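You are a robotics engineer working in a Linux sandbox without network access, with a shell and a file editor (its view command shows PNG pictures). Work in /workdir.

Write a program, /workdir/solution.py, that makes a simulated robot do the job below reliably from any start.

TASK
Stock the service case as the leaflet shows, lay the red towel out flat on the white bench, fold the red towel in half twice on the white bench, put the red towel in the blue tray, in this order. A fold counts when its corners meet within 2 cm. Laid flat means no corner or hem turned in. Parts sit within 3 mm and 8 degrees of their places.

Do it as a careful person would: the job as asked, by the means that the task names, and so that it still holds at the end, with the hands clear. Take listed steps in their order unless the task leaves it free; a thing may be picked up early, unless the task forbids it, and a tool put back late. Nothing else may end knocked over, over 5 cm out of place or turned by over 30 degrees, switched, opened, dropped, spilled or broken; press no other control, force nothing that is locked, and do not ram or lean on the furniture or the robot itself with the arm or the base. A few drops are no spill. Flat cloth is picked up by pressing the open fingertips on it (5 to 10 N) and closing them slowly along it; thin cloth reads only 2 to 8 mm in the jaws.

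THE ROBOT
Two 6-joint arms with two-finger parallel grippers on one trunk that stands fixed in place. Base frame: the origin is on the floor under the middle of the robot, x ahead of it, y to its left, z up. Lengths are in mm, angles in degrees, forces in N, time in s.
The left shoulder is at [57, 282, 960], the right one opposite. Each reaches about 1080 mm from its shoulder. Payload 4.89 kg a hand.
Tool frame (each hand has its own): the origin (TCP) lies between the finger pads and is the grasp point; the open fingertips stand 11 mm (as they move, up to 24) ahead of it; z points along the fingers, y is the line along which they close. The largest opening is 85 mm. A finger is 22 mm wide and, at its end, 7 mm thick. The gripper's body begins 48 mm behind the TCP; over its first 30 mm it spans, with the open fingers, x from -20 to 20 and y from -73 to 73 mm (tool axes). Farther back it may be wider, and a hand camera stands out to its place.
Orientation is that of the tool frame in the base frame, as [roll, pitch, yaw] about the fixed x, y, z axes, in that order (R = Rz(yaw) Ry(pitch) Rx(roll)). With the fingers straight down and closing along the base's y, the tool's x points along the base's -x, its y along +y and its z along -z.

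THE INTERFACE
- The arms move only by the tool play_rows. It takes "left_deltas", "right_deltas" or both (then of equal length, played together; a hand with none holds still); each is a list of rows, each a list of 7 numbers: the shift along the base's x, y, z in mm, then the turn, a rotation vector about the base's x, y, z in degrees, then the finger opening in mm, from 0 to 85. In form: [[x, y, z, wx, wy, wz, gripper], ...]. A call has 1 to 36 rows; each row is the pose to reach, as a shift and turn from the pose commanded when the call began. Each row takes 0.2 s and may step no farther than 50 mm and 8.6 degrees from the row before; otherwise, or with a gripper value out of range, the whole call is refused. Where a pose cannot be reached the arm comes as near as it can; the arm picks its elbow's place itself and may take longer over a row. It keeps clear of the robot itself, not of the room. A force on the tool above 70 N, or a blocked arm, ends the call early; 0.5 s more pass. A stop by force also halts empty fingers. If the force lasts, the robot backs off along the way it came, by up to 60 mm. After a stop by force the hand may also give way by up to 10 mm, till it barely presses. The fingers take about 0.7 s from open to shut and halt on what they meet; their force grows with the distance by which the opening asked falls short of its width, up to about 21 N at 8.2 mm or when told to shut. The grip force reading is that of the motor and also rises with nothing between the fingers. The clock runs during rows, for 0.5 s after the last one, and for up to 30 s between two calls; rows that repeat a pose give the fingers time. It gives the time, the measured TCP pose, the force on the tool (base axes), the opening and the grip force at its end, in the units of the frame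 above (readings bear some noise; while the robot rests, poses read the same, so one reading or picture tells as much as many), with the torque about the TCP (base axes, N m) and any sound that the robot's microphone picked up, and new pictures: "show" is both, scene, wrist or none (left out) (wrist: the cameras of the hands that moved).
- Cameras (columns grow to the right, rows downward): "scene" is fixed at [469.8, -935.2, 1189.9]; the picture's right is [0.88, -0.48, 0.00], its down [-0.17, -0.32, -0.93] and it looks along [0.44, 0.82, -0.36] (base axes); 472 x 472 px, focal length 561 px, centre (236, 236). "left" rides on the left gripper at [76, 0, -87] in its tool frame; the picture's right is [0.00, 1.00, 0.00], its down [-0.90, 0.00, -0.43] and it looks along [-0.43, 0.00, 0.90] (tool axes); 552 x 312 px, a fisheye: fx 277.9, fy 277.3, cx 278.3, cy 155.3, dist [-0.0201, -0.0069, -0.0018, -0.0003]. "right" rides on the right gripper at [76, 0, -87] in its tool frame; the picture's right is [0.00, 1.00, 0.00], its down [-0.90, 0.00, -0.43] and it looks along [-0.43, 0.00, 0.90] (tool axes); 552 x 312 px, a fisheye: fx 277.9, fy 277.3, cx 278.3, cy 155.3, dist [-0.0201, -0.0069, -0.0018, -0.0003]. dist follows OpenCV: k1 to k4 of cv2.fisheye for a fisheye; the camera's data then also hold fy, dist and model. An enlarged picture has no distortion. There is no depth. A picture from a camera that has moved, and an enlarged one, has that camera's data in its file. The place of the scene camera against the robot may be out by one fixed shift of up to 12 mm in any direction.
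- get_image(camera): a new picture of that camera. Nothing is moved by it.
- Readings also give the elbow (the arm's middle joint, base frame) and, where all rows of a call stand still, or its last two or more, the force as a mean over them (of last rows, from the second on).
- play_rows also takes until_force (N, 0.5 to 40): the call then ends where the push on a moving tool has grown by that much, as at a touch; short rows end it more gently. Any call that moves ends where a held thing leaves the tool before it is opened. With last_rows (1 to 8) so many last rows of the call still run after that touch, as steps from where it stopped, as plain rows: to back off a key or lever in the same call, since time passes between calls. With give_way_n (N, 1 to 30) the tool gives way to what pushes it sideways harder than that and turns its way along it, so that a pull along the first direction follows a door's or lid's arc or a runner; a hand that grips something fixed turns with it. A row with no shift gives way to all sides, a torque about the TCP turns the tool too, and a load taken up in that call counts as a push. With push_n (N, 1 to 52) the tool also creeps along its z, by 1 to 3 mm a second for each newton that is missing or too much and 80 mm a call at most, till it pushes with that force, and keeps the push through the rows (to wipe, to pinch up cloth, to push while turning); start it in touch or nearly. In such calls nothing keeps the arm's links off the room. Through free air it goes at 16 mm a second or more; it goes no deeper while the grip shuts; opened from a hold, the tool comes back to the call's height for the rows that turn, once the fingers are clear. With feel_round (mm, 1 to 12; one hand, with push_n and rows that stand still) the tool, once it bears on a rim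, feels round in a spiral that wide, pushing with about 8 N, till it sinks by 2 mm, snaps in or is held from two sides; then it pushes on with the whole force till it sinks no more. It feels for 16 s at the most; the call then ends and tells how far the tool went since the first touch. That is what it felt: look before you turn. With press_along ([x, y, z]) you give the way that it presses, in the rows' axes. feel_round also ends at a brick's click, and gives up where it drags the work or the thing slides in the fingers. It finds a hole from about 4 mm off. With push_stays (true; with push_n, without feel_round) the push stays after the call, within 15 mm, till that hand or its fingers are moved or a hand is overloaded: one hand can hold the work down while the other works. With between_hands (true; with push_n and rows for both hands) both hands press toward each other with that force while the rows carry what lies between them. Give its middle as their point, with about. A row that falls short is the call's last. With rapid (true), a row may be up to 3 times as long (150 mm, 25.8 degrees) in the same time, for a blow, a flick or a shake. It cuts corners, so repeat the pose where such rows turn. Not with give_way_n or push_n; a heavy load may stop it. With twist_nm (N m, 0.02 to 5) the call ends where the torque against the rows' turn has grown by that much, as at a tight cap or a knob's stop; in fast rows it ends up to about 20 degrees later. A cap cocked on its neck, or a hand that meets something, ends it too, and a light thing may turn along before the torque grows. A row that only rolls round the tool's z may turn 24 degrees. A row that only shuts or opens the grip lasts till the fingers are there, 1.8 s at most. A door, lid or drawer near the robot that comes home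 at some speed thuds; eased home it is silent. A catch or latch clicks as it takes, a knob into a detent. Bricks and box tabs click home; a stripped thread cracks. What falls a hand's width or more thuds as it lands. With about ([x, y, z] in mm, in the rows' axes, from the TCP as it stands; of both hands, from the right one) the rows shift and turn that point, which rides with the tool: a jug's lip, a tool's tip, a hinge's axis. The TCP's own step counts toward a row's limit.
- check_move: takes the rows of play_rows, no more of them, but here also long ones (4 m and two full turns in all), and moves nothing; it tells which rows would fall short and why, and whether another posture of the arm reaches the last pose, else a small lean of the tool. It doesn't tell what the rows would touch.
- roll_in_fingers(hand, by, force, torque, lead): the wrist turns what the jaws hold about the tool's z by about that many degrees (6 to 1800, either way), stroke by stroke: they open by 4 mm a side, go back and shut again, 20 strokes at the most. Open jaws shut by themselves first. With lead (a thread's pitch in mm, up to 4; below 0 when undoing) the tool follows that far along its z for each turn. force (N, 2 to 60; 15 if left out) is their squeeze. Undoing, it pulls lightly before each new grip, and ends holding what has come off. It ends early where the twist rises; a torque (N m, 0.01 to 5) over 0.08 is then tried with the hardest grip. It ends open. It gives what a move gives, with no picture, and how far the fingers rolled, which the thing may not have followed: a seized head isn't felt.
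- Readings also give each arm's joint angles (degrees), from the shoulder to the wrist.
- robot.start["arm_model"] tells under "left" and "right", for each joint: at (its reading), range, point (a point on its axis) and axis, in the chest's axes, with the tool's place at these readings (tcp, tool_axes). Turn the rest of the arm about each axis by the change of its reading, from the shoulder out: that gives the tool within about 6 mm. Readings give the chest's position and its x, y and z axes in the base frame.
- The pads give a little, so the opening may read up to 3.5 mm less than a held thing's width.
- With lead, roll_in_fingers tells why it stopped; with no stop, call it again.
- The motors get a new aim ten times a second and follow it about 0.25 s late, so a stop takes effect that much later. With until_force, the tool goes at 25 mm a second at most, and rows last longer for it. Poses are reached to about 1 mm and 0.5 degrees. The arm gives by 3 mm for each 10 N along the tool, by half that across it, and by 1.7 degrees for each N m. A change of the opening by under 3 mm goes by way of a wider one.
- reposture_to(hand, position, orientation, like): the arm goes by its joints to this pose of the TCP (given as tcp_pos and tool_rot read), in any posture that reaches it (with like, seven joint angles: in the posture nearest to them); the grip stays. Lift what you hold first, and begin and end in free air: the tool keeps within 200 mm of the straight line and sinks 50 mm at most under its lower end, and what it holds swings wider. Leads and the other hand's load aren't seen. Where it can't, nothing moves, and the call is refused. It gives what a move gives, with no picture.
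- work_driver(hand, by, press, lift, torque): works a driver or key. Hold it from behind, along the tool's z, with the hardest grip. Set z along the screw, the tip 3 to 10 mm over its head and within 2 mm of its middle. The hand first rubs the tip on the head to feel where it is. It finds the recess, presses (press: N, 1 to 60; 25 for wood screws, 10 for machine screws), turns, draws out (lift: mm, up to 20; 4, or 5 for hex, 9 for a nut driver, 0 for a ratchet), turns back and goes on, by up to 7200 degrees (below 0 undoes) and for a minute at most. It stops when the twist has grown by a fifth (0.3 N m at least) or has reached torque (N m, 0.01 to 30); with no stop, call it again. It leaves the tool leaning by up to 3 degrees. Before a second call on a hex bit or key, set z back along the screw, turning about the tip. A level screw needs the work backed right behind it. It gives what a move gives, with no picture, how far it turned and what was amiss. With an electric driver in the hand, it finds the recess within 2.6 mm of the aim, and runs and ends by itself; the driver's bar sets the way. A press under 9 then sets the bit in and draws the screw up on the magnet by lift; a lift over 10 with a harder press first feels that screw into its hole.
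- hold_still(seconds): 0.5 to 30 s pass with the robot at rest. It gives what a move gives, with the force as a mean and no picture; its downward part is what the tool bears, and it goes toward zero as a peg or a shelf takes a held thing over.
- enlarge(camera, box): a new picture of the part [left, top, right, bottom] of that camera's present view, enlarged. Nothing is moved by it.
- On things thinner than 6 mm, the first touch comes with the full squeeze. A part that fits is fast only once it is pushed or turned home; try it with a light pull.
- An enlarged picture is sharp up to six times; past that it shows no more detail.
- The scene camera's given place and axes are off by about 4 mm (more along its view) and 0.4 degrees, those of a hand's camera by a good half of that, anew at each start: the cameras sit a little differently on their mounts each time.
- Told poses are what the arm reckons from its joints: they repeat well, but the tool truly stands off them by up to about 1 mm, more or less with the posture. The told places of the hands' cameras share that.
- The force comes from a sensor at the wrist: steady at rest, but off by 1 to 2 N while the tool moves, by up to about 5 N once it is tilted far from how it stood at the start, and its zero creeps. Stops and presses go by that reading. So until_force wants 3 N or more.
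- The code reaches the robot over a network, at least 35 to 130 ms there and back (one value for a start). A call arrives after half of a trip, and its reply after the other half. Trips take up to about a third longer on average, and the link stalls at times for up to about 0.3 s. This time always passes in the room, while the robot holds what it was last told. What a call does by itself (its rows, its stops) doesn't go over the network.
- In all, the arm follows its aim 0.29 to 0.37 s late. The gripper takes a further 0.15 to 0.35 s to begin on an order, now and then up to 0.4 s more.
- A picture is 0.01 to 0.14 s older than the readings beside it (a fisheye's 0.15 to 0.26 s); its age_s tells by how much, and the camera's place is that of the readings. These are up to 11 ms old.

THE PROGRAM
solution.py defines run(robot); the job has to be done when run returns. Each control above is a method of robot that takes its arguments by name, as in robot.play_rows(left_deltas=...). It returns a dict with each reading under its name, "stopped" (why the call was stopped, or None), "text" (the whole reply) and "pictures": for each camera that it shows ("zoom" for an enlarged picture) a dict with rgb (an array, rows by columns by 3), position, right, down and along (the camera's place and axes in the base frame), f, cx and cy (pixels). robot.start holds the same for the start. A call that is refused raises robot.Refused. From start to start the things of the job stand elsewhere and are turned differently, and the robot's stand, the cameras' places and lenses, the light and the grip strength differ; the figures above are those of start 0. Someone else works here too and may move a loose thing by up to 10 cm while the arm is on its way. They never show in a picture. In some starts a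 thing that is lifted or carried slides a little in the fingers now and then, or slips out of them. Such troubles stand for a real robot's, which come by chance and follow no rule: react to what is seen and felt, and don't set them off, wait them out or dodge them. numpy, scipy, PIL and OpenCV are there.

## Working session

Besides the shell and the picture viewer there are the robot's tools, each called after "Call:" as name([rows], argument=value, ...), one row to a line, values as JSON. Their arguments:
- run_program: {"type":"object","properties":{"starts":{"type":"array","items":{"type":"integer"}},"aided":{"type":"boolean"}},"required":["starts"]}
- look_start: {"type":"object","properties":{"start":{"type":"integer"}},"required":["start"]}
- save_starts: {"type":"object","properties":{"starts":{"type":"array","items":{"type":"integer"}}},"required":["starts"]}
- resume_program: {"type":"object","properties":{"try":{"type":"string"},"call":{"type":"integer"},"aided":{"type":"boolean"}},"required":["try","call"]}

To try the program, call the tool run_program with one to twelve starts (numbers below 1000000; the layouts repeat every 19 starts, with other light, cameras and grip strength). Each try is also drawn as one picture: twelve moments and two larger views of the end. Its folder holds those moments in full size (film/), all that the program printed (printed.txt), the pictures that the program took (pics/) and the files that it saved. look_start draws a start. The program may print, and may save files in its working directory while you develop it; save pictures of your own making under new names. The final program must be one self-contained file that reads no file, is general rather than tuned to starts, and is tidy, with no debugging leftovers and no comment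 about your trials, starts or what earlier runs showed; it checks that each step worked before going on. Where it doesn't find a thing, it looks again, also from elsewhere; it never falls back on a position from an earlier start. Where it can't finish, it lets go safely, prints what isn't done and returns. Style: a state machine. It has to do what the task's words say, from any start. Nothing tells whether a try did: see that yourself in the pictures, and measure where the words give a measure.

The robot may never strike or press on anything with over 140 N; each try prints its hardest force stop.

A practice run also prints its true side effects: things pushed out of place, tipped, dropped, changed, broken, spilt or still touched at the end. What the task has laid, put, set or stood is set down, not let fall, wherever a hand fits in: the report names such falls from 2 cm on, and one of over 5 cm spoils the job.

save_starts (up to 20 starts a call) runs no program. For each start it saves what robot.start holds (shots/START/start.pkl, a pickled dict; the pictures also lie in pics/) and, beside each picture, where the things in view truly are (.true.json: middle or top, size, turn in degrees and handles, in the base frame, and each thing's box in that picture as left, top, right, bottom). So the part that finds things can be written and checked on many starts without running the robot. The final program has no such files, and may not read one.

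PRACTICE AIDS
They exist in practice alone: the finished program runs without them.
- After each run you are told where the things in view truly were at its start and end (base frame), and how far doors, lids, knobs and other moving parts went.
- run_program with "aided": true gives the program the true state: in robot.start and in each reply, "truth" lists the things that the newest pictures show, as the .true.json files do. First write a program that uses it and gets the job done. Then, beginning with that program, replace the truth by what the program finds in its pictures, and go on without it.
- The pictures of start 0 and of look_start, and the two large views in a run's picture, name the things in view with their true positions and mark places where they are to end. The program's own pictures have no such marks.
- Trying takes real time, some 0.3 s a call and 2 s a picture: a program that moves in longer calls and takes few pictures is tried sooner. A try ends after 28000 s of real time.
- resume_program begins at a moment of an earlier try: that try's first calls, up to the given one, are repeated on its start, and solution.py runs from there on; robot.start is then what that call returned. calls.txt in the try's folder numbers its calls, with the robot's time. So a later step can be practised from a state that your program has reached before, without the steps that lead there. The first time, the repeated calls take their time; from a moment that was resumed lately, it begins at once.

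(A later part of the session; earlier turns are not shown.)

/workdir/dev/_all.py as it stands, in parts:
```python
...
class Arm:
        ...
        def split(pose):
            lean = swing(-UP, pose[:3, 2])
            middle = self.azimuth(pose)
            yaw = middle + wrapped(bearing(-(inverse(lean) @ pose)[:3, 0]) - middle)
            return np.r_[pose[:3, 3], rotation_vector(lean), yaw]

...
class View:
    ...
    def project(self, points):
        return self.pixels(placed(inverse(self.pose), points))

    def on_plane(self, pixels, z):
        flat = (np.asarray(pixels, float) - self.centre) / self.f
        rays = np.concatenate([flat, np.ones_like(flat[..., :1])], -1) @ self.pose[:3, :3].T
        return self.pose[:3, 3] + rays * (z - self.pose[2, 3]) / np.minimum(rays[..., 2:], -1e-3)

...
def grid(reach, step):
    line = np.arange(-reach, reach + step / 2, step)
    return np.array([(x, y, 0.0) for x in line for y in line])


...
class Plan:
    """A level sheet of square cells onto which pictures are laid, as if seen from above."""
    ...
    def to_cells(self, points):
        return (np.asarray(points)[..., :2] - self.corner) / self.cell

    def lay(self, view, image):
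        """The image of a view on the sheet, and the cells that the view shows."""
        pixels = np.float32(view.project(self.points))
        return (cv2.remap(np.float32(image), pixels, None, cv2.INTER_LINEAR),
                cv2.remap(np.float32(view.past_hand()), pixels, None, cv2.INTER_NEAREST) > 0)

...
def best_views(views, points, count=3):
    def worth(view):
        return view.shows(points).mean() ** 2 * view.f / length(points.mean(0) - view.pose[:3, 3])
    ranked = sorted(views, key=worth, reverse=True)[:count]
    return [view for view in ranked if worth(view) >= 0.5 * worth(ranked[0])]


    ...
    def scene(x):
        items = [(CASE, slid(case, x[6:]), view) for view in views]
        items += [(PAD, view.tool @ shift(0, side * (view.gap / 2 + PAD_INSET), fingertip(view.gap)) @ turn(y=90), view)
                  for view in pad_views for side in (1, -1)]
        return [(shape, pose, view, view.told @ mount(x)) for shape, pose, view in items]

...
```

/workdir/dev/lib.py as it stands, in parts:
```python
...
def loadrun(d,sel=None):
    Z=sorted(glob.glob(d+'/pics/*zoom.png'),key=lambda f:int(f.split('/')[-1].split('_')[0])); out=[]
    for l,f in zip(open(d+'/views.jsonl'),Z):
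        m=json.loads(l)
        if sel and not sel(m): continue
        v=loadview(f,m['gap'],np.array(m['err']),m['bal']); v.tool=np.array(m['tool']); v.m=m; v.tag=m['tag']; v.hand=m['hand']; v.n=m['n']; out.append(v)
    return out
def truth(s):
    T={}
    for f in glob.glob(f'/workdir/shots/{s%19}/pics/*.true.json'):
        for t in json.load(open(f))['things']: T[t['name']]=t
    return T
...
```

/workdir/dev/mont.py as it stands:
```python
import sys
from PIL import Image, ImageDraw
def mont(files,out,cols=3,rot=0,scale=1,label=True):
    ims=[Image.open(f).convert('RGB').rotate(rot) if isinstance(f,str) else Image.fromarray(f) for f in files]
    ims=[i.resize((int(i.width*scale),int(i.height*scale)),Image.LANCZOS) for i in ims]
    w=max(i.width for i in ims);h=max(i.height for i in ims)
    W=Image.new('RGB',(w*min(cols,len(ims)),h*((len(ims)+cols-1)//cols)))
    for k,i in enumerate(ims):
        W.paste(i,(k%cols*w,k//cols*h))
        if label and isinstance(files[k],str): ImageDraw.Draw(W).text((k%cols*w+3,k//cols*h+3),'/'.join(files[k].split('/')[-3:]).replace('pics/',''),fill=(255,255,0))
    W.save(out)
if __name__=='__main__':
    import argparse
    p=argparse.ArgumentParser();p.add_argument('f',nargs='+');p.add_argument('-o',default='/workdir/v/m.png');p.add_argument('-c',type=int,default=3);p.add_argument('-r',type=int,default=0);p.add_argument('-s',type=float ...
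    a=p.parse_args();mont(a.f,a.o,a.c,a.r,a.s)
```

```bash
cd /workdir && cat dev/lib.py dev/hook.py dev/collect.py dev/aided1.py dev/t2.py
```

```text
import glob,json,sys,os,pickle
sys.path.insert(0,'/workdir/dev')
exec(compile(''.join(open(f).read() for f in sorted(glob.glob('/workdir/src/*.py'))),'/workdir/dev/_all.py','exec'))
open('/workdir/dev/_all.py','w').write(''.join(open(f).read() for f in sorted(glob.glob('/workdir/src/*.py'))))
from PIL import Image
from mont import mont
np.set_printoptions(precision=2,suppress=True,linewidth=170)
TOOLCAM=shift(76,0,-87); TOOLCAM[:3,:3]=np.array([[0,1,0],[-.9026,0,-.4305],[-.4305,0,.9026]]).T
def loadview(f,gap=85,mount=np.eye(4),balance=(1,1,1)):
    c=json.load(open(f[:-3]+'json')); c['rgb']=np.array(Image.open(f).convert('RGB'))
    v=View(c,None,gap,mount,balance); v.tool=v.told@inverse(TOOLCAM); v.file=f; return v
def draw(v,items,scale=1,gamma=.8,others=(),crop=None):
    im=cv2.resize((255*np.clip(v.rgb/255.,0,1)**gamma).astype(np.uint8),None,fx=scale,fy=scale,interpolation=cv2.INTER_CUBIC)
    for shape,pose in items:
        for u in v.project(placed(pose,v.outline(shape,pose,others)[0])):
            x,y=np.round((u+.5)*scale-.5).astype(int); im[y:y+1+(scale>1.4),x:x+1+(scale>1.4)]=(0,255,255)
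    return np.ascontiguousarray(im[::-1,::-1])
def loadrun(d,sel=None):
    Z=sorted(glob.glob(d+'/pics/*zoom.png'),key=lambda f:int(f.split('/')[-1].split('_')[0])); out=[]
    for l,f in zip(open(d+'/views.jsonl'),Z):
        m=json.loads(l)
        if sel and not sel(m): continue
        v=loadview(f,m['gap'],np.array(m['err']),m['bal']); v.tool=np.array(m['tool']); v.m=m; v.tag=m['tag']; v.hand=m['hand']; v.n=m['n']; out.append(v)
    return out
def truth(s):
    T={}
    for f in glob.glob(f'/workdir/shots/{s%19}/pics/*.true.json'):
        for t in json.load(open(f))['things']: T[t['name']]=t
    return T
def tpose(t): return shift(*(t.get('centre') or t['top'])[:2],740)@turn(z=t['yaw'])

# ---- development only: log every view
import pickle as _pk, json as _js
_LOG=open('views.jsonl','w'); _TAG=['']; _N=[0]
_look=Rig.look
def _logged(self,hand,box):
    v=_look(self,hand,box)
    import sys as _s
    f=_s._getframe(1); names=[]
    while f and len(names)<4:
        if not f.f_code.co_name.startswith(('<','look_at')): names.append(f.f_code.co_name)
        f=f.f_back
    v.n=_N[0]
    _LOG.write(_js.dumps(dict(n=_N[0],tag=_TAG[0],by=names,hand=hand,t=self.reading['time'],tool=v.tool.tolist(),gap=v.gap,err=self.mount_error[hand].tolist(),bal=list(self.balance[hand])))+'\n'); _LOG.flush(); _N[0]+=1
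    return v
Rig.look=_logged
def run(robot):
    rig=Rig(robot); T={t['name']:t for t in robot.start['truth']}
    _TAG[0]='survey'
    rows=[(680,0),(820,5),(880,25)]
    for ys,rr in (((130,-450),rows),((450,-130),rows[::-1])):
        for x,lean in rr:
            rig.move({h:tool_pose((x,y,1030),0,lean) for h,y in zip(HANDS,ys)},rest=1)
            for h,y in zip(HANDS,ys):
                if length(rig.pose(h)[:3,3]-(x,y,1030))>4: print('short',h,x,y,rig.arm[h].slack(tool_pose((x,y,1030),0,lean)))
                for box in([68,0,298,215],[258,0,488,215]): rig.look(h,box)
    _TAG[0]='calib'; H='right'; arm=rig.arm[H]
    c=np.array(T['service case']['centre']); az=arm.azimuth(tool_pose(c))
    for D,side in((130,-25),(240,25)):
        for lean in range(10,60,2):
            P=tool_pose(c,az+side,lean)@shift(z=-D)
            if arm.slack(P)>10: break
        print(D,lean)
        for roll in(-100,0,100)[::1 if D<200 else -1]:
            rig.move({H:P@turn(z=roll)},rest=1)
            if length(rig.pose(H)[:3,3]-P[:3,3])>4: print('short',D,roll)
            rig.look_at(H,c+grid(100,100)*[1,1,0],10)
    _TAG[0]='pads'
    rig.move({H:tool_pose((750,-250,1000)),'left':tool_pose((750,100,1000))})
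    for g in(85,45,15):
        rig.set_grip(HANDS,g); rig.move({h:rig.pose(h) for h in HANDS})
        for h in HANDS: rig.look_at(h,placed(rig.pose(h),hand_boxes(rig.gap(h))[[0,4]].reshape(-1,3)),10)
    _TAG[0]='close'
    for p in leaflet():
        c=np.array(T[p.name]['centre']); az=arm.azimuth(tool_pose(c))
        for lean in range(0,60,3):
            P=tool_pose((*c[:2],870),az,lean)
            if arm.slack(P)>5: break
        rig.move({H:P},grip=85,rest=1); rig.look_at(H,c,50)
import time,pickle
PARTS=[('swab tube',64,47,4,19,19,82,36),('rod oil bottle',0,47,4,26,26,76,24),('belt carton',-64,47,4,50,22,70,32),
('fuse carton',64,0,4,36,18,40,19),('grease pot',0,0,4,40,40,37,19),('spare feed motor',-64,0,4,31,31,58,20),
('small tape roll',64,-47,16,43,43,19,2),('idler spring',0,-47,4,15,15,42,14),('flanged idler',-64,-47,16,26,26,18,1.5)]
def pts(a,b,h,rnd):
    t=np.linspace(0,2*np.pi,24,endpoint=False); c,s=np.cos(t),np.sin(t)
    if not rnd: m=np.maximum(abs(c),abs(s)); c,s=c/m,s/m
    return np.vstack([np.c_[c*a/2,s*b/2,z+0*t] for z in np.linspace(0,h,int(h/8)+2)])
def tp(t): return shift(*t['centre'][:2],t['foot_top_z'][0])@turn(z=t['yaw'])
def run(robot):
    rig=Rig(robot); H='right'; arm=rig.arm[H]; T={}
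    def upd(r):
        for t in r['truth']: T[t['name']]=t
    def look():
        upd(robot.get_image(camera=H))
    def rel(n,tag):
        look(); t=T[n]; print('   ',tag,rig.reading['time'],np.round(placed(inverse(rig.pose(H)),t['centre']),1),t['centre'],'tilt',t['tilt'],'gap',rig.gap(H),rig.reading['right_grip_force'],rig.reading['stopped'],[l for l in rig.reading['text'].split('\n') if 'sound' in l or 'heard' in l])
    upd(robot.start)
    for n,px,py,pz,a,b,h,tz in PARTS:
        look()
        rnd='carton' not in n
        def plan():
            C=tp(T['service case']); P=tp(T[n])
            u=np.linspace(-1,1,40)
            obs=[placed(tp(t),pts(*t['size'],'carton' not in k)) for k,t in T.items() if k!=n and 'foot_top_z' in t and k not in('service case','blue tray')]
            obs+=[placed(C,np.c_[u*101,s*76+0*u,22+0*u]) for s in(1,-1)]+[placed(C,np.c_[s*101+0*u,76*u,22+0*u]) for s in(1,-1)]
            obs=np.vstack(obs)
            def rate(B,yaw,lean,w,op):
                G=tool_pose(B[:3,3]+[0,0,tz+11*abs(np.sin(np.radians(lean)))+8*np.cos(np.radians(lean))],yaw,lean)@shift(z=8-fingertip(w))
                s=min(arm.slack(G),arm.slack(shift(z=110)@G))
                if s<0: return -99,G
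                o=obs[length(obs-G[:3,3])<200]
                c=hand_distance(hand_boxes(w+op),placed(inverse(G),o)).min() if len(o) else 20
                return min(c,8)+min(s,15)*.1-abs(wrapped(yaw))*.01-abs(lean)*.04-(20 if c<1 else 0),G
            best=(-1e9,)
            for lean in (0,8,15,22,30):
                if rnd:
                    p=max((rate(P,y,lean,a,20) for y in range(-165,181,15)),key=lambda x:x[0]); q=max((rate(C@shift(px,py,pz),y,lean,a,6) for y in range(-165,181,15)),key=lambda x:x[0])
                    if p[0]+q[0]>best[0]: best=(p[0]+q[0],p[1],q[1],a,lean)
                else:
                    for k in range(4):
                        for f in (0,180):
                            w=(b,a)[k%2]; p=rate(P,T[n]['yaw']+90*k,lean,w,20); q=rate(C@shift(px,py,pz),T['service case']['yaw']+90*k+f,lean,w,6)
                            if p[0]+q[0]>best[0]: best=(p[0]+q[0],p[1],q[1],w,lean)
            return best
        s,G,Q,w,lean=plan()
        rig.move({H:shift(z=110)@G},grip=w+20); c0=T[n]['centre']; look()
        if length(np.array(c0)-T[n]['centre'])>2:
            print('MOVED',n,c0,T[n]['centre']); s,G,Q,w,lean=plan(); rig.move({H:shift(z=110)@G},grip=w+20)
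        print(n,round(s,1),'lean',lean,'err',np.round(rig.pose(H)[:3,3]-G[:3,3]-[0,0,110],1))
        rig.move({H:G},speed=120); e=rig.pose(H)[:3,3]-G[:3,3]; rig.settle(H,G); print('    err',e.round(1),(rig.pose(H)[:3,3]-G[:3,3]).round(1))
        rig.set_grip([H],0); rel(n,'grip')
        robot.enlarge(camera=H,box=[178,112,378,312])
        rig.move({H:shift(z=105)@G},speed=150); rel(n,'lift')
        rig.move({H:shift(z=100)@Q}); rel(n,'carry')
        if rig.gap(H)<5: continue
        rig.move({H:shift(z=36)@Q},speed=120); rel(n,'hover')
        robot.enlarge(camera=H,box=[178,112,378,312])
        goal=placed(tp(T['service case']),[px,py,0]); d=goal-T[n]['centre']
        if length(d[:2])>2: print('    correct',d); Q=shift(*d[:2])@Q
        rig.settle(H,shift(z=33)@Q)
        f0=rig.force(H)
        rig.move({H:shift(z=-6)@Q},speed=25,until_force=5); print('    dz',(rig.pose(H)[:3,3]-Q[:3,3]).round(1),rig.force(H)-f0); rel(n,'down')
        rig.set_grip([H],w+6)
        rig.move({H:shift(z=110)@Q},speed=150); look()
        print('    END',placed(inverse(tp(T['service case'])),T[n]['centre']).round(1)-[px,py,0],T[n]['foot_top_z'],T[n]['tilt'])
from lib import *
import time
for d in sorted(glob.glob('runs/006_*')):
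    s=int(d.split('start')[1]); T=truth(s); V=loadrun(d); S=[v for v in V if v.tag=='survey']; t0=time.time()
    b=find_bench(S); t1=time.time()
    mc,c=find_container(CASE,('dark','brass'),b,S); mt,t=find_container(TRAY,('blue',),b,S)
    def err(P,n): return np.r_[(P-tpose(T[n]))[:3,3],wrapped(bearing(P[:3,0])-T[n]['yaw'])]
    print(s,'bench',b[:2,3],round(bearing(b[:3,0]),1),'case',round(mc,2),err(c,'service case'),'tray',round(mt,2),err(t,'blue tray'),round(t1-t0,1),round(time.time()-t1,1))
    C=[v for v in V if v.tag=='calib']; P=[v for v in V if v.tag=='pads' and v.hand=='right']; t1=time.time()
    M,c2=calibrate(c,C,[]); K=inverse(C[0].tool)@C[0].told
    for v in C+P: v.pose=v.told@M
    print('   mount(tool)',K[:3,:3]@M[:3,3],K[:3,:3]@rotation_vector(M),err(c2,'service case'),round(likeness(CASE,c2,C),2),round(time.time()-t1,1))
    print('   per view',np.array([(refine(CASE,c2,[v],(5,5,5,5),reaches=(1.5,1,.8))-c2)[:3,3] for v in C]).T.ravel())
    o=[]
    for v in P:
        def sc(x): return [(PAD,v.tool@shift(x[3],x[0]+s*(v.gap/2+PAD_INSET+x[1]),fingertip(v.gap)+x[2])@turn(y=90),v,v.pose) for s in(1,-1)]
        o.append(align(sc,[3,3,3,.01],(2,1.5,1,.6,.4,.3))[:3])
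    print('   pads y,inset,z',*o)
    pickle.dump((b,c2,M),open(d+'/cal.pkl','wb'))
```

```bash
cd /workdir && ls runs/003_start0 runs/003_start0/pics runs/003_start0/film && cat runs/003_start0/printed.txt | head -60 && cat dev/mont.py && python3 - <<'E'
import json,glob
for s in range(19):
    T={}
    for f in glob.glob(f'/workdir/shots/{s}/pics/*.true.json'):
        for t in json.load(open(f))['things']: T[t['name']]=t
    if s==0: print(T['red towel']); print(T['blue tray']); print(T['white bench'])
    print(s,'bench',T['white bench'].get('top',T['white bench'].get('centre'))[:2],'case',T['service case']['centre'][:2],T['service case']['yaw'],'tray',T['blue tray']['centre'][:2],T['blue tray']['yaw'],'towel',T['red towel']['centre'][:2])
E
```

```text
runs/003_start0:
calls.txt
film
film.png
pics
printed.txt
solution.py

runs/003_start0/film:
00_0s.png
01_3s.png
02_6s.png
03_11s.png
04_12s.png
05_17s.png
06_20s.png
07_27s.png
08_29s.png
09_30s.png
10_32s.png
11_32s.png

runs/003_start0/pics:
000_left.json
000_left.png
000_right.json
000_right.png
000_scene.json
000_scene.png
001_left.json
001_left.png
001_right.json
001_right.png
001_scene.json
001_scene.png
002_left.json
002_left.png
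002_scene.json
002_scene.png
003_left.json
003_left.png
003_scene.json
003_scene.png
004_zoom.json
004_zoom.png
005_left.json
005_left.png
005_scene.json
005_scene.png
006_zoom.json
006_zoom.png
007_left.json
007_left.png
007_scene.json
007_scene.png
008_right.json
008_right.png
009_zoom.json
009_zoom.png
010_left.json
010_left.png
010_scene.json
010_scene.png
011_left.json
011_left.png
011_right.json
011_right.png
011_scene.json
011_scene.png
012_left.json
012_left.png
012_scene.json
012_scene.png
013_left.json
013_left.png
013_scene.json
013_scene.png
014_left.json
014_left.png
014_scene.json
014_scene.png
015_zoom.json
015_zoom.png
3.3 3 [831.4, 433.7, 800.1] [1.3, -0.6, 1.1] 40.8 0.2 None ([[718.0, 371.0, 741.0], [713.0, 229.0, 746.0], [801.0, 264.0, 773.0], [848.0, 452.0, 741.0]], 0.29)
STOP stopped in row 2 (left hand): the force on the tool changed by as much as was asked; the commanded pose now lies on the row's line, as far along as the tool got
5.8 6 [831.6, 433.4, 765.2] [0.9, 0.3, 2.4] 40.8 0.4 stopped in row 2 (left hand): the force on the tool changed by as much as was asked; the commanded pose now lies on the row's line, as far along as the tool got ([[718.0, 371.0, 741.0], [713.0, 229.0, 744.0], [794.0, 263.0, 764.0], [849.0, 453.0, 741.0]], 0.31)
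time: 5.8
left_tcp_pos: [831.6, 433.4, 765.2]
left_tool_rot: [-180.0, -0.1, 138.6]
left_force: [0.9, 0.3, 2.4]
left_torque: [-0.03, 0.15, -0.01]
left_finger_gap: 40.8
left_grip_force: 0.4
left_joint angles: [-11.0, 51.6, 0.0, 71.9, 123.5, 90.1, -52.4]
left_elbow: [388.9, 477.0, 1224.0]
right_tcp_pos: [699.8, 0.3, 950.2]
right_tool_rot: [-179.9, 30.0, -90.1]
right_force: [-2.8, -0.1, 0.3]
right_torque: [-0.01, -0.33, -0.15]
right_finger_gap: 85.2
right_grip_force: 0.0
right_joint angles: [14.2, 34.2, 0.0, 80.8, 123.2, 61.1, -73.6]
right_elbow: [290.0, -355.0, 1311.0]
left joints allow a turn about the tool's z of: [120.0, -220.0]
chest position: [0.0, -0.1, 959.9]
chest axes: [[1.0, 0.0, 0.0], [0.0, 1.0, 0.0], [0.0, 0.0, 1.0]]
stopped in row 2 (left hand): the force on the tool changed by as much as was asked; the commanded pose now lies on the row's line, as far along as the tool got
10.7 13 [831.8, 433.4, 766.8] [2.1, 0.1, 6.4] 3.6 20.9 None ([[717.0, 371.0, 741.0], [714.0, 228.0, 742.0], [795.0, 263.0, 756.0], [838.0, 438.0, 741.0]], 0.31)
time: 10.7
left_tcp_pos: [831.8, 433.4, 766.8]
left_tool_rot: [180.0, 0.1, 138.3]
left_force: [2.1, 0.1, 6.4]
left_mean force: [1.0, -0.13, 7.04]
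left_torque: [0.09, 0.07, -0.01]
left_finger_gap: 3.6
left_grip_force: 20.9
left_joint angles: [-11.0, 51.5, 0.0, 71.9, 123.5, 89.9, -52.8]
left_elbow: [388.0, 477.0, 1224.0]
right_tcp_pos: [699.7, 0.2, 950.3]
right_tool_rot: [-179.9, 30.0, -90.1]
right_force: [-2.5, 0.0, 0.4]
right_mean force: [-2.83, -0.19, 0.48]
right_torque: [-0.05, -0.32, -0.14]
right_finger_gap: 85.2
right_grip_force: 0.0
right_joint angles: [14.1, 34.2, 0.0, 80.8, 123.2, 61.1, -73.6]
right_elbow: [290.0, -355.0, 1311.0]
left joints allow a turn about the tool's z of: [120.0, -220.0]
chest position: [-0.1, -0.2, 959.9]
chest axes: [[1.0, 0.0, 0.0001], [0.0, 1.0, 0.0001], [-0.0001, -0.0001, 1.0]]
12.1 16 [831.2, 432.6, 797.2] [0.9, -0.1, -0.5] 3.6 20.8 None ([[717.0, 371.0, 741.0], [714.0, 228.0, 742.0], [797.0, 263.0, 755.0], [831.0, 450.0, 747.0]], 0.31)
17.3 25 [779.7, 380.3, 1200.0] [1.2, -0.1, 0.0] 3.6 20.7 None ([[682.0, 435.0, 935.0], [728.0, 328.0, 841.0], [830.0, 299.0, 1008.0], [780.0, 414.0, 1147.0]], 0.12)
20.0 30 [779.5, 479.5, 1199.5] [1.1, 0.3, 0.6] 3.6 20.7 None ([[684.0, 534.0, 934.0], [731.0, 430.0, 839.0], [857.0, 413.0, 1007.0], [780.0, 513.0, 1147.0]], 0.12)
26.5 40 [760.3, 150.9, 790.7] [1.2, -0.3, 0.8] 3.6 20.5 None ([[698.0, 384.0, 769.0], [726.0, 344.0, 741.0], [804.0, 236.0, 741.0], [754.0, 197.0, 752.0]], 0.27)
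28.8 43 [760.3, 151.0, 790.7] [1.3, -0.2, 0.7] 49.6 0.1 None ([[695.0, 384.0, 762.0], [726.0, 344.0, 741.0], [804.0, 236.0, 741.0], [753.0, 195.0, 758.0]], 0.29)
30.1 44 [760.2, 149.6, 899.3] [1.1, -0.5, 0.5] 85.2 0.1 None ([[695.0, 384.0, 762.0], [726.0, 344.0, 741.0], [804.0, 236.0, 741.0], [753.0, 195.0, 758.0]], 0.29)
32.3 45 [798.7, 343.4, 1045.4] [1.3, -0.4, 0.8] 85.2 0.0 None ([[695.0, 384.0, 762.0], [726.0, 344.0, 741.0], [804.0, 236.0, 741.0], [753.0, 195.0, 758.0]], 0.29)
import sys
from PIL import Image, ImageDraw
def mont(files,out,cols=3,rot=0,scale=1,label=True):
    ims=[Image.open(f).convert('RGB').rotate(rot) if isinstance(f,str) else Image.fromarray(f) for f in files]
    ims=[i.resize((int(i.width*scale),int(i.height*scale)),Image.LANCZOS) for i in ims]
    w=max(i.width for i in ims);h=max(i.height for i in ims)
    W=Image.new('RGB',(w*min(cols,len(ims)),h*((len(ims)+cols-1)//cols)))
    for k,i in enumerate(ims):
        W.paste(i,(k%cols*w,k//cols*h))
        if label and isinstance(files[k],str): ImageDraw.Draw(W).text((k%cols*w+3,k//cols*h+3),'/'.join(files[k].split('/')[-3:]).replace('pics/',''),fill=(255,255,0))
    W.save(out)
if __name__=='__main__':
    import argparse
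    p=argparse.ArgumentParser();p.add_argument('f',nargs='+');p.add_argument('-o',default='/workdir/v/m.png');p.add_argument('-c',type=int,default=3);p.add_argument('-r',type=int,default=0);p.add_argument('-s',type=float,default=1)
    a=p.parse_args();mont(a.f,a.o,a.c,a.r,a.s)
{'name': 'red towel', 'centre': [759.0, 352.0, 760.0], 'corners': [[844.0, 479.0, 751.0], [670.0, 373.0, 741.0], [713.0, 229.0, 746.0], [830.0, 293.0, 745.0]], 'top_z': 802.0, 'own_corners': [[718.0, 371.0, 741.0], [713.0, 229.0, 746.0], [801.0, 264.0, 773.0], [848.0, 452.0, 741.0]], 'lies_open': 0.29, 'box': [249, 116, 399, 233]}
{'name': 'blue tray', 'top': [1090.0, 406.0, 744.0], 'size': [222.0, 182.0], 'yaw': -107.0}
{'name': 'white bench', 'top': [945.0, 50.0, 740.0], 'size': [1200.0, 670.0], 'yaw': -90.0}Traceback (most recent call last):
  File "<stdin>", line 7, in <module>
KeyError: 'centre'
```

```bash
cd /workdir && cat runs/003_start0/solution.py | tail -50; python3 - <<'E'
import json,glob
for s in range(19):
    T={}
    for f in glob.glob(f'/workdir/shots/{s}/pics/*.true.json'):
        for t in json.load(open(f))['things']: T[t['name']]=t
    ymax=max(t['centre'][1] for n,t in T.items() if 'foot_top_z' in t and n!='service case')
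    print(s,'bench',T['white bench']['top'][1],'case',T['service case']['centre'][:2],T['service case']['yaw'],'tray',T['blue tray']['top'][:2],T['blue tray']['yaw'],'towel',T['red towel']['centre'][:2],T['red towel']['lies_open'],'ymax',ymax)
E
python3 dev/mont.py runs/003_start0/pics/{001_left,004_zoom,006_zoom,009_zoom,011_right,015_zoom,010_scene,012_scene,014_left}.png -c 3
```

```text
class B:
    def __init__(s,robot):
        s.r=robot; s.last=robot.start; s.grip={h:min(85,robot.start[h+'_finger_gap']) for h in('left','right')}; s.n=0
    def pos(s,h): return np.array(s.last[h+'_tcp_pos'],float)
    def rot(s,h): return Rot.from_euler('xyz',s.last[h+'_tool_rot'],degrees=True)
    def go(s,step=45,turn=8,hold=0,**kw):
        tg={h:kw.pop(h) for h in('left','right') if h in kw}
        n=1; D={}
        for h,(p,R,g) in tg.items():
            d=np.zeros(3) if p is None else np.array(p,float)-s.pos(h)
            w=np.zeros(3) if R is None else (R*s.rot(h).inv()).as_rotvec(degrees=True)
            if g is not None: s.grip[h]=g
            D[h]=(d,w); n=max(n,int(np.ceil(np.linalg.norm(d)/step)),int(np.ceil(np.linalg.norm(w)/turn)))
        a={h+'_deltas':[[*map(float,d*min(i,n)/n),*map(float,w*min(i,n)/n),float(s.grip[h])] for i in range(1,n+1+hold)] for h,(d,w) in D.items()}
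        s.last=s.r.play_rows(**a,**kw)
        if s.last['stopped']: print('STOP',s.last['stopped'])
        return s.last
    def save(s,name,rep):
        pickle.dump(rep,open(name+'.pkl','wb')); return rep
def tw(r):
    for t in r.get('truth',[]):
        if t['name']=='red towel': return t
def info(r,h='left'):
    t=tw(r)
    print(r['time'],round(time.time()-T0),r[h+'_tcp_pos'],r[h+'_force'],r[h+'_finger_gap'],r[h+'_grip_force'],r['stopped'],t and (t['own_corners'],t['lies_open']))
def run(robot):
    global T0
    T0=time.time()
    b=B(robot)
    t=tw(robot.start); C=np.array(t['own_corners']); m=np.array(t['centre'])
    c=C[3]; d=(m-c)[:2]; d/=np.linalg.norm(d)
    a=np.degrees(np.arctan2(d[1],d[0]))-90; a=(a+90)%180-90
    p=c[:2]+d*25
    R=Rz(a)*DOWN
    info(b.go(left=([*p,800],R,40),right=([700,0,950],Rz(90)*Ry(-30)*DOWN,85),show='both'))
    r=b.go(left=([*p,745],R,40),until_force=4,show='both'); info(r); print(r['text'])
    rows=[[0,0,0,0,0,0,g] for g in [40,40,40]+list(np.linspace(36,0,10))+[0,0,0]]
    b.last=robot.play_rows(left_deltas=rows,push_n=7,show='both'); info(b.last); print(b.last['text'])
    robot.enlarge(camera='left',box=[176,112,376,312])
    info(b.go(left=([*p,800],R,0),step=15,show='both'))
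    robot.enlarge(camera='right',box=[126,6,426,306])
    info(b.go(left=([780,380,1200],R,0),step=25,hold=5,show='both'))
    r=robot.get_image(camera='right')
    robot.enlarge(camera='right',box=[126,6,426,306])
    info(b.go(left=([780,480,1200],R,0),step=25,hold=5,show='both'))
    info(b.go(left=([760,150,790],R,0),right=([700,-200,1000],None,85),step=20,hold=2,show='both'))
    info(b.go(left=(None,None,50),hold=4,show='both'))
    info(b.go(left=([760,150,900],None,85),hold=0,show='both'))
    info(b.go(left=([800,350,1050],Ry(25.5)*DOWN,85),show='both'))
    robot.enlarge(camera='left',box=[126,6,426,306])
0 bench 50.0 case [961.0, -314.0] -79.0 tray [1090.0, 406.0] -107.0 towel [759.0, 352.0] 0.29 ymax -22.0
1 bench 50.0 case [914.0, -401.0] 98.0 tray [1107.0, 302.0] -85.0 towel [751.0, 323.0] 0.34 ymax -93.0
2 bench -50.0 case [938.0, -344.0] -61.0 tray [995.0, 208.0] -73.0 towel [735.0, 224.0] 0.27 ymax -157.0
3 bench -50.0 case [913.0, -366.0] -88.0 tray [1066.0, 171.0] -103.0 towel [745.0, 343.0] 0.3 ymax -134.0
4 bench 50.0 case [973.0, -327.0] -90.0 tray [990.0, 341.0] -97.0 towel [744.0, 381.0] 0.27 ymax 28.0
5 bench 150.0 case [927.0, -224.0] 4.0 tray [1109.0, 449.0] -84.0 towel [752.0, 443.0] 0.28 ymax 106.0
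6 bench 50.0 case [967.0, -349.0] 90.0 tray [1097.0, 399.0] -119.0 towel [757.0, 378.0] 0.25 ymax -62.0
7 bench -50.0 case [930.0, -302.0] -99.0 tray [1008.0, 332.0] -112.0 towel [752.0, 257.0] 0.25 ymax -135.0
8 bench 50.0 case [956.0, -264.0] 83.0 tray [994.0, 432.0] -95.0 towel [717.0, 402.0] 0.28 ymax -3.0
9 bench 50.0 case [943.0, -306.0] -176.0 tray [1051.0, 266.0] -107.0 towel [756.0, 342.0] 0.31 ymax -75.0
10 bench -50.0 case [878.0, -457.0] -15.0 tray [1102.0, 252.0] -58.0 towel [755.0, 332.0] 0.3 ymax -121.0
11 bench -100.0 case [928.0, -350.0] -67.0 tray [973.0, 114.0] -101.0 towel [722.0, 265.0] 0.28 ymax -179.0Traceback (most recent call last):
  File "<stdin>", line 7, in <module>
KeyError: 'white bench'
```

View /workdir/v/m.png

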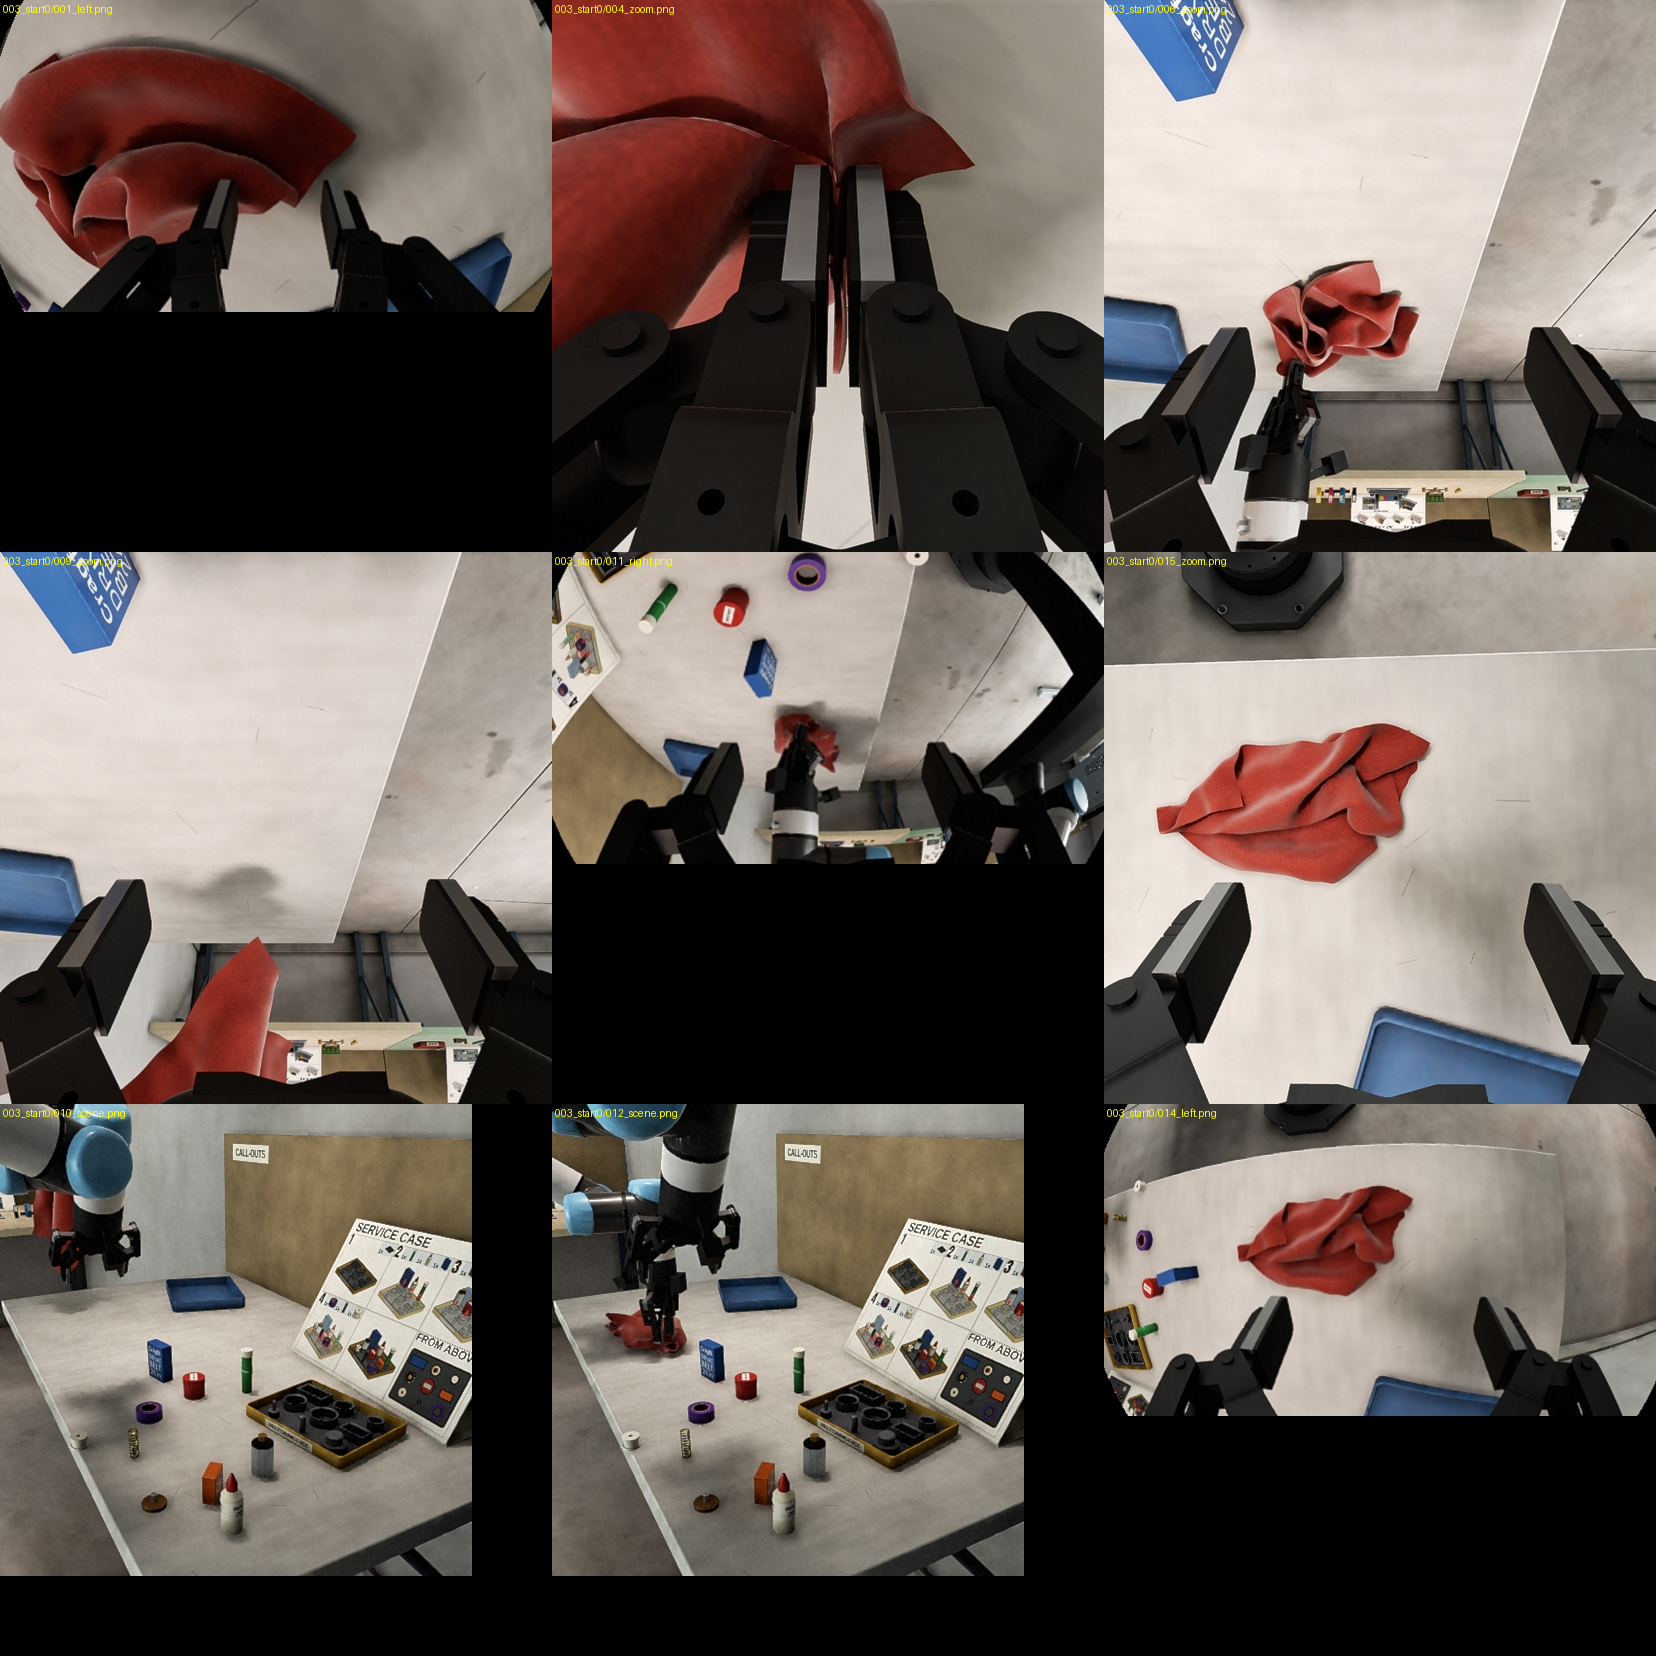

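```bash
cd /workdir && cat > dev/t3.py <<'E'
from lib import *
ims=[]
for d in sorted(glob.glob('runs/006_*')):
    s=int(d.split('start')[1]); T=truth(s); S=loadrun(d,lambda m:m['tag']=='survey' and m['hand']=='left')
    t=T['red towel']; c=np.array(t['centre'])
    v=best_views(S,c+grid(120,40),1)[0]
    P=Plan(c,180,742,1.0); im,sh=P.lay(v,v.rgb); im=np.uint8(255*np.clip(im/255,0,1)**.7).copy()
    for k,q in enumerate(t['own_corners']):
        u=P.to_cells(v.on_plane(v.project(np.array(q)),742)).astype(int); cv2.circle(im,tuple(u),3,(0,255,255),-1); cv2.putText(im,'%d z%d'%(k,q[2]-740),tuple(u+4),0,.45,(0,0,0))
    cv2.putText(im,str(s),(5,15),0,.5,(0,0,255)); ims.append(im)
mont(ims,'v/m.png',4)
E
python3 dev/t3.py
```

```text
(no output)
```

View /workdir/v/m.png

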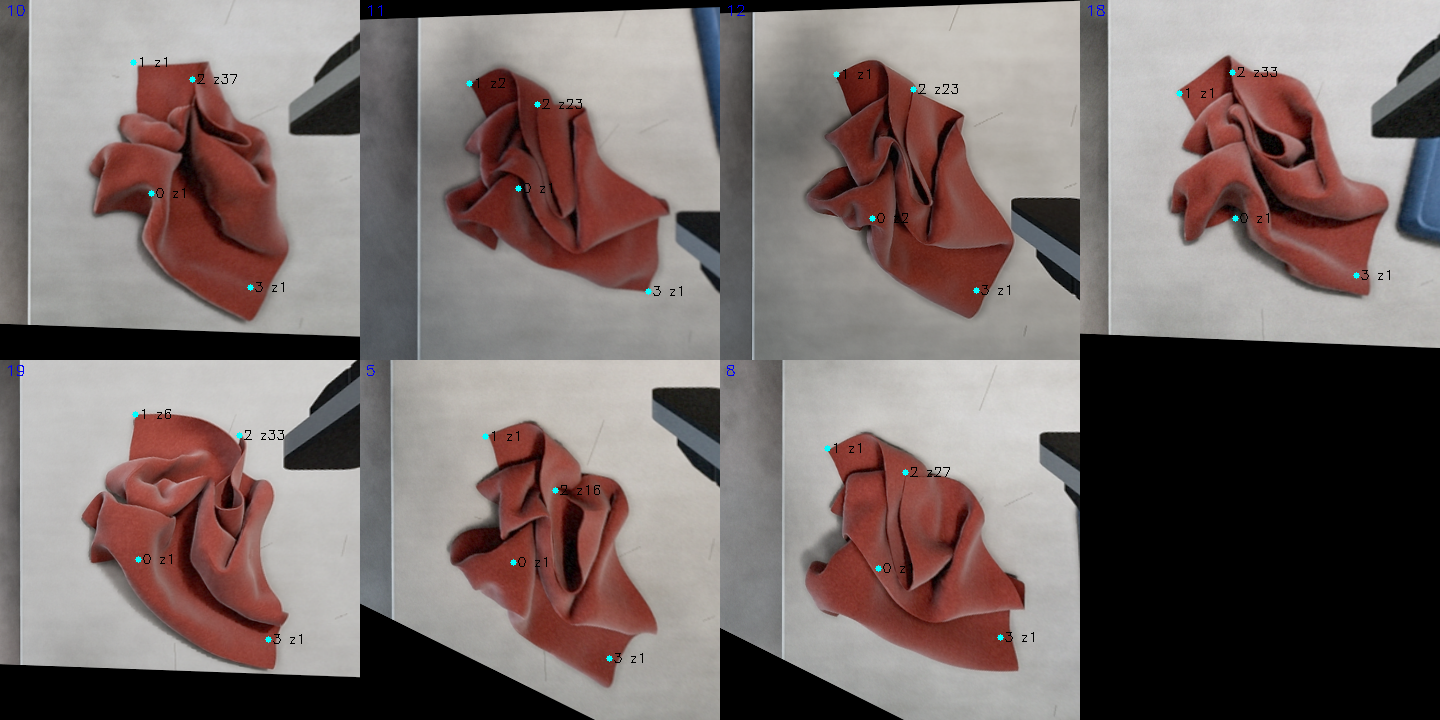

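```bash
cd /workdir && python3 - <<'E'
import json,glob
for s in range(19):
    T={}
    for f in glob.glob(f'/workdir/shots/{s}/pics/*.true.json'):
        for t in json.load(open(f))['things']: T[t['name']]=t
    ymax=max(t['centre'][1] for n,t in T.items() if 'foot_top_z' in t and n!='service case')
    c=json.load(open(glob.glob(f'/workdir/shots/{s}/pics/*scene.json')[0]))
    print(s,'bench',T.get('white bench',{'top':[0,None]})['top'][1],'case',T['service case']['centre'][:2],T['service case']['yaw'],'tray',T['blue tray']['top'][:2],T['blue tray']['yaw'],'towel',T['red towel']['centre'][:2],'ymax',ymax,'cam',[round(v) for v in c['position']])
E
python3 dev/mont.py $(for s in 1 2 3 7 9 10 11 12 13 14 15 16; do ls shots/$s/pics/*scene.png; done) -c 6 -s 0.55
```

```text
0 bench 50.0 case [961.0, -314.0] -79.0 tray [1090.0, 406.0] -107.0 towel [759.0, 352.0] ymax -22.0 cam [470, -935, 1190]
1 bench 50.0 case [914.0, -401.0] 98.0 tray [1107.0, 302.0] -85.0 towel [751.0, 323.0] ymax -93.0 cam [-70, 875, 1130]
2 bench -50.0 case [938.0, -344.0] -61.0 tray [995.0, 208.0] -73.0 towel [735.0, 224.0] ymax -157.0 cam [71, -835, 1241]
3 bench -50.0 case [913.0, -366.0] -88.0 tray [1066.0, 171.0] -103.0 towel [745.0, 343.0] ymax -134.0 cam [216, -884, 1194]
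4 bench 50.0 case [973.0, -327.0] -90.0 tray [990.0, 341.0] -97.0 towel [744.0, 381.0] ymax 28.0 cam [-323, 1300, 1170]
5 bench 150.0 case [927.0, -224.0] 4.0 tray [1109.0, 449.0] -84.0 towel [752.0, 443.0] ymax 106.0 cam [311, -1151, 1341]
6 bench 50.0 case [967.0, -349.0] 90.0 tray [1097.0, 399.0] -119.0 towel [757.0, 378.0] ymax -62.0 cam [-71, 1051, 1474]
7 bench -50.0 case [930.0, -302.0] -99.0 tray [1008.0, 332.0] -112.0 towel [752.0, 257.0] ymax -135.0 cam [117, -735, 1276]
8 bench 50.0 case [956.0, -264.0] 83.0 tray [994.0, 432.0] -95.0 towel [717.0, 402.0] ymax -3.0 cam [697, -931, 1326]
9 bench 50.0 case [943.0, -306.0] -176.0 tray [1051.0, 266.0] -107.0 towel [756.0, 342.0] ymax -75.0 cam [336, -803, 1214]
10 bench -50.0 case [878.0, -457.0] -15.0 tray [1102.0, 252.0] -58.0 towel [755.0, 332.0] ymax -121.0 cam [132, -1655, 1609]
11 bench -100.0 case [928.0, -350.0] -67.0 tray [973.0, 114.0] -101.0 towel [722.0, 265.0] ymax -179.0 cam [-8, -1289, 1180]
12 bench None case [957.0, -478.0] -85.0 tray [1062.0, 197.0] -109.0 towel [746.0, 271.0] ymax -189.0 cam [181, -900, 1208]
13 bench 50.0 case [938.0, -231.0] 175.0 tray [1051.0, 384.0] -76.0 towel [761.0, 425.0] ymax -16.0 cam [-80, -1452, 1222]
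14 bench -50.0 case [929.0, -284.0] -91.0 tray [1068.0, 282.0] -109.0 towel [739.0, 311.0] ymax -151.0 cam [57, -815, 1159]
15 bench -50.0 case [936.0, -394.0] -74.0 tray [1011.0, 193.0] -83.0 towel [740.0, 305.0] ymax -114.0 cam [134, 1039, 1189]
16 bench 50.0 case [923.0, -286.0] -83.0 tray [1088.0, 272.0] -67.0 towel [728.0, 368.0] ymax -34.0 cam [-19, 940, 1421]
17 bench 50.0 case [955.0, -374.0] -101.0 tray [1040.0, 411.0] -105.0 towel [723.0, 400.0] ymax -20.0 cam [312, -972, 1103]Traceback (most recent call last):
  File "<stdin>", line 8, in <module>
KeyError: 'top'
```

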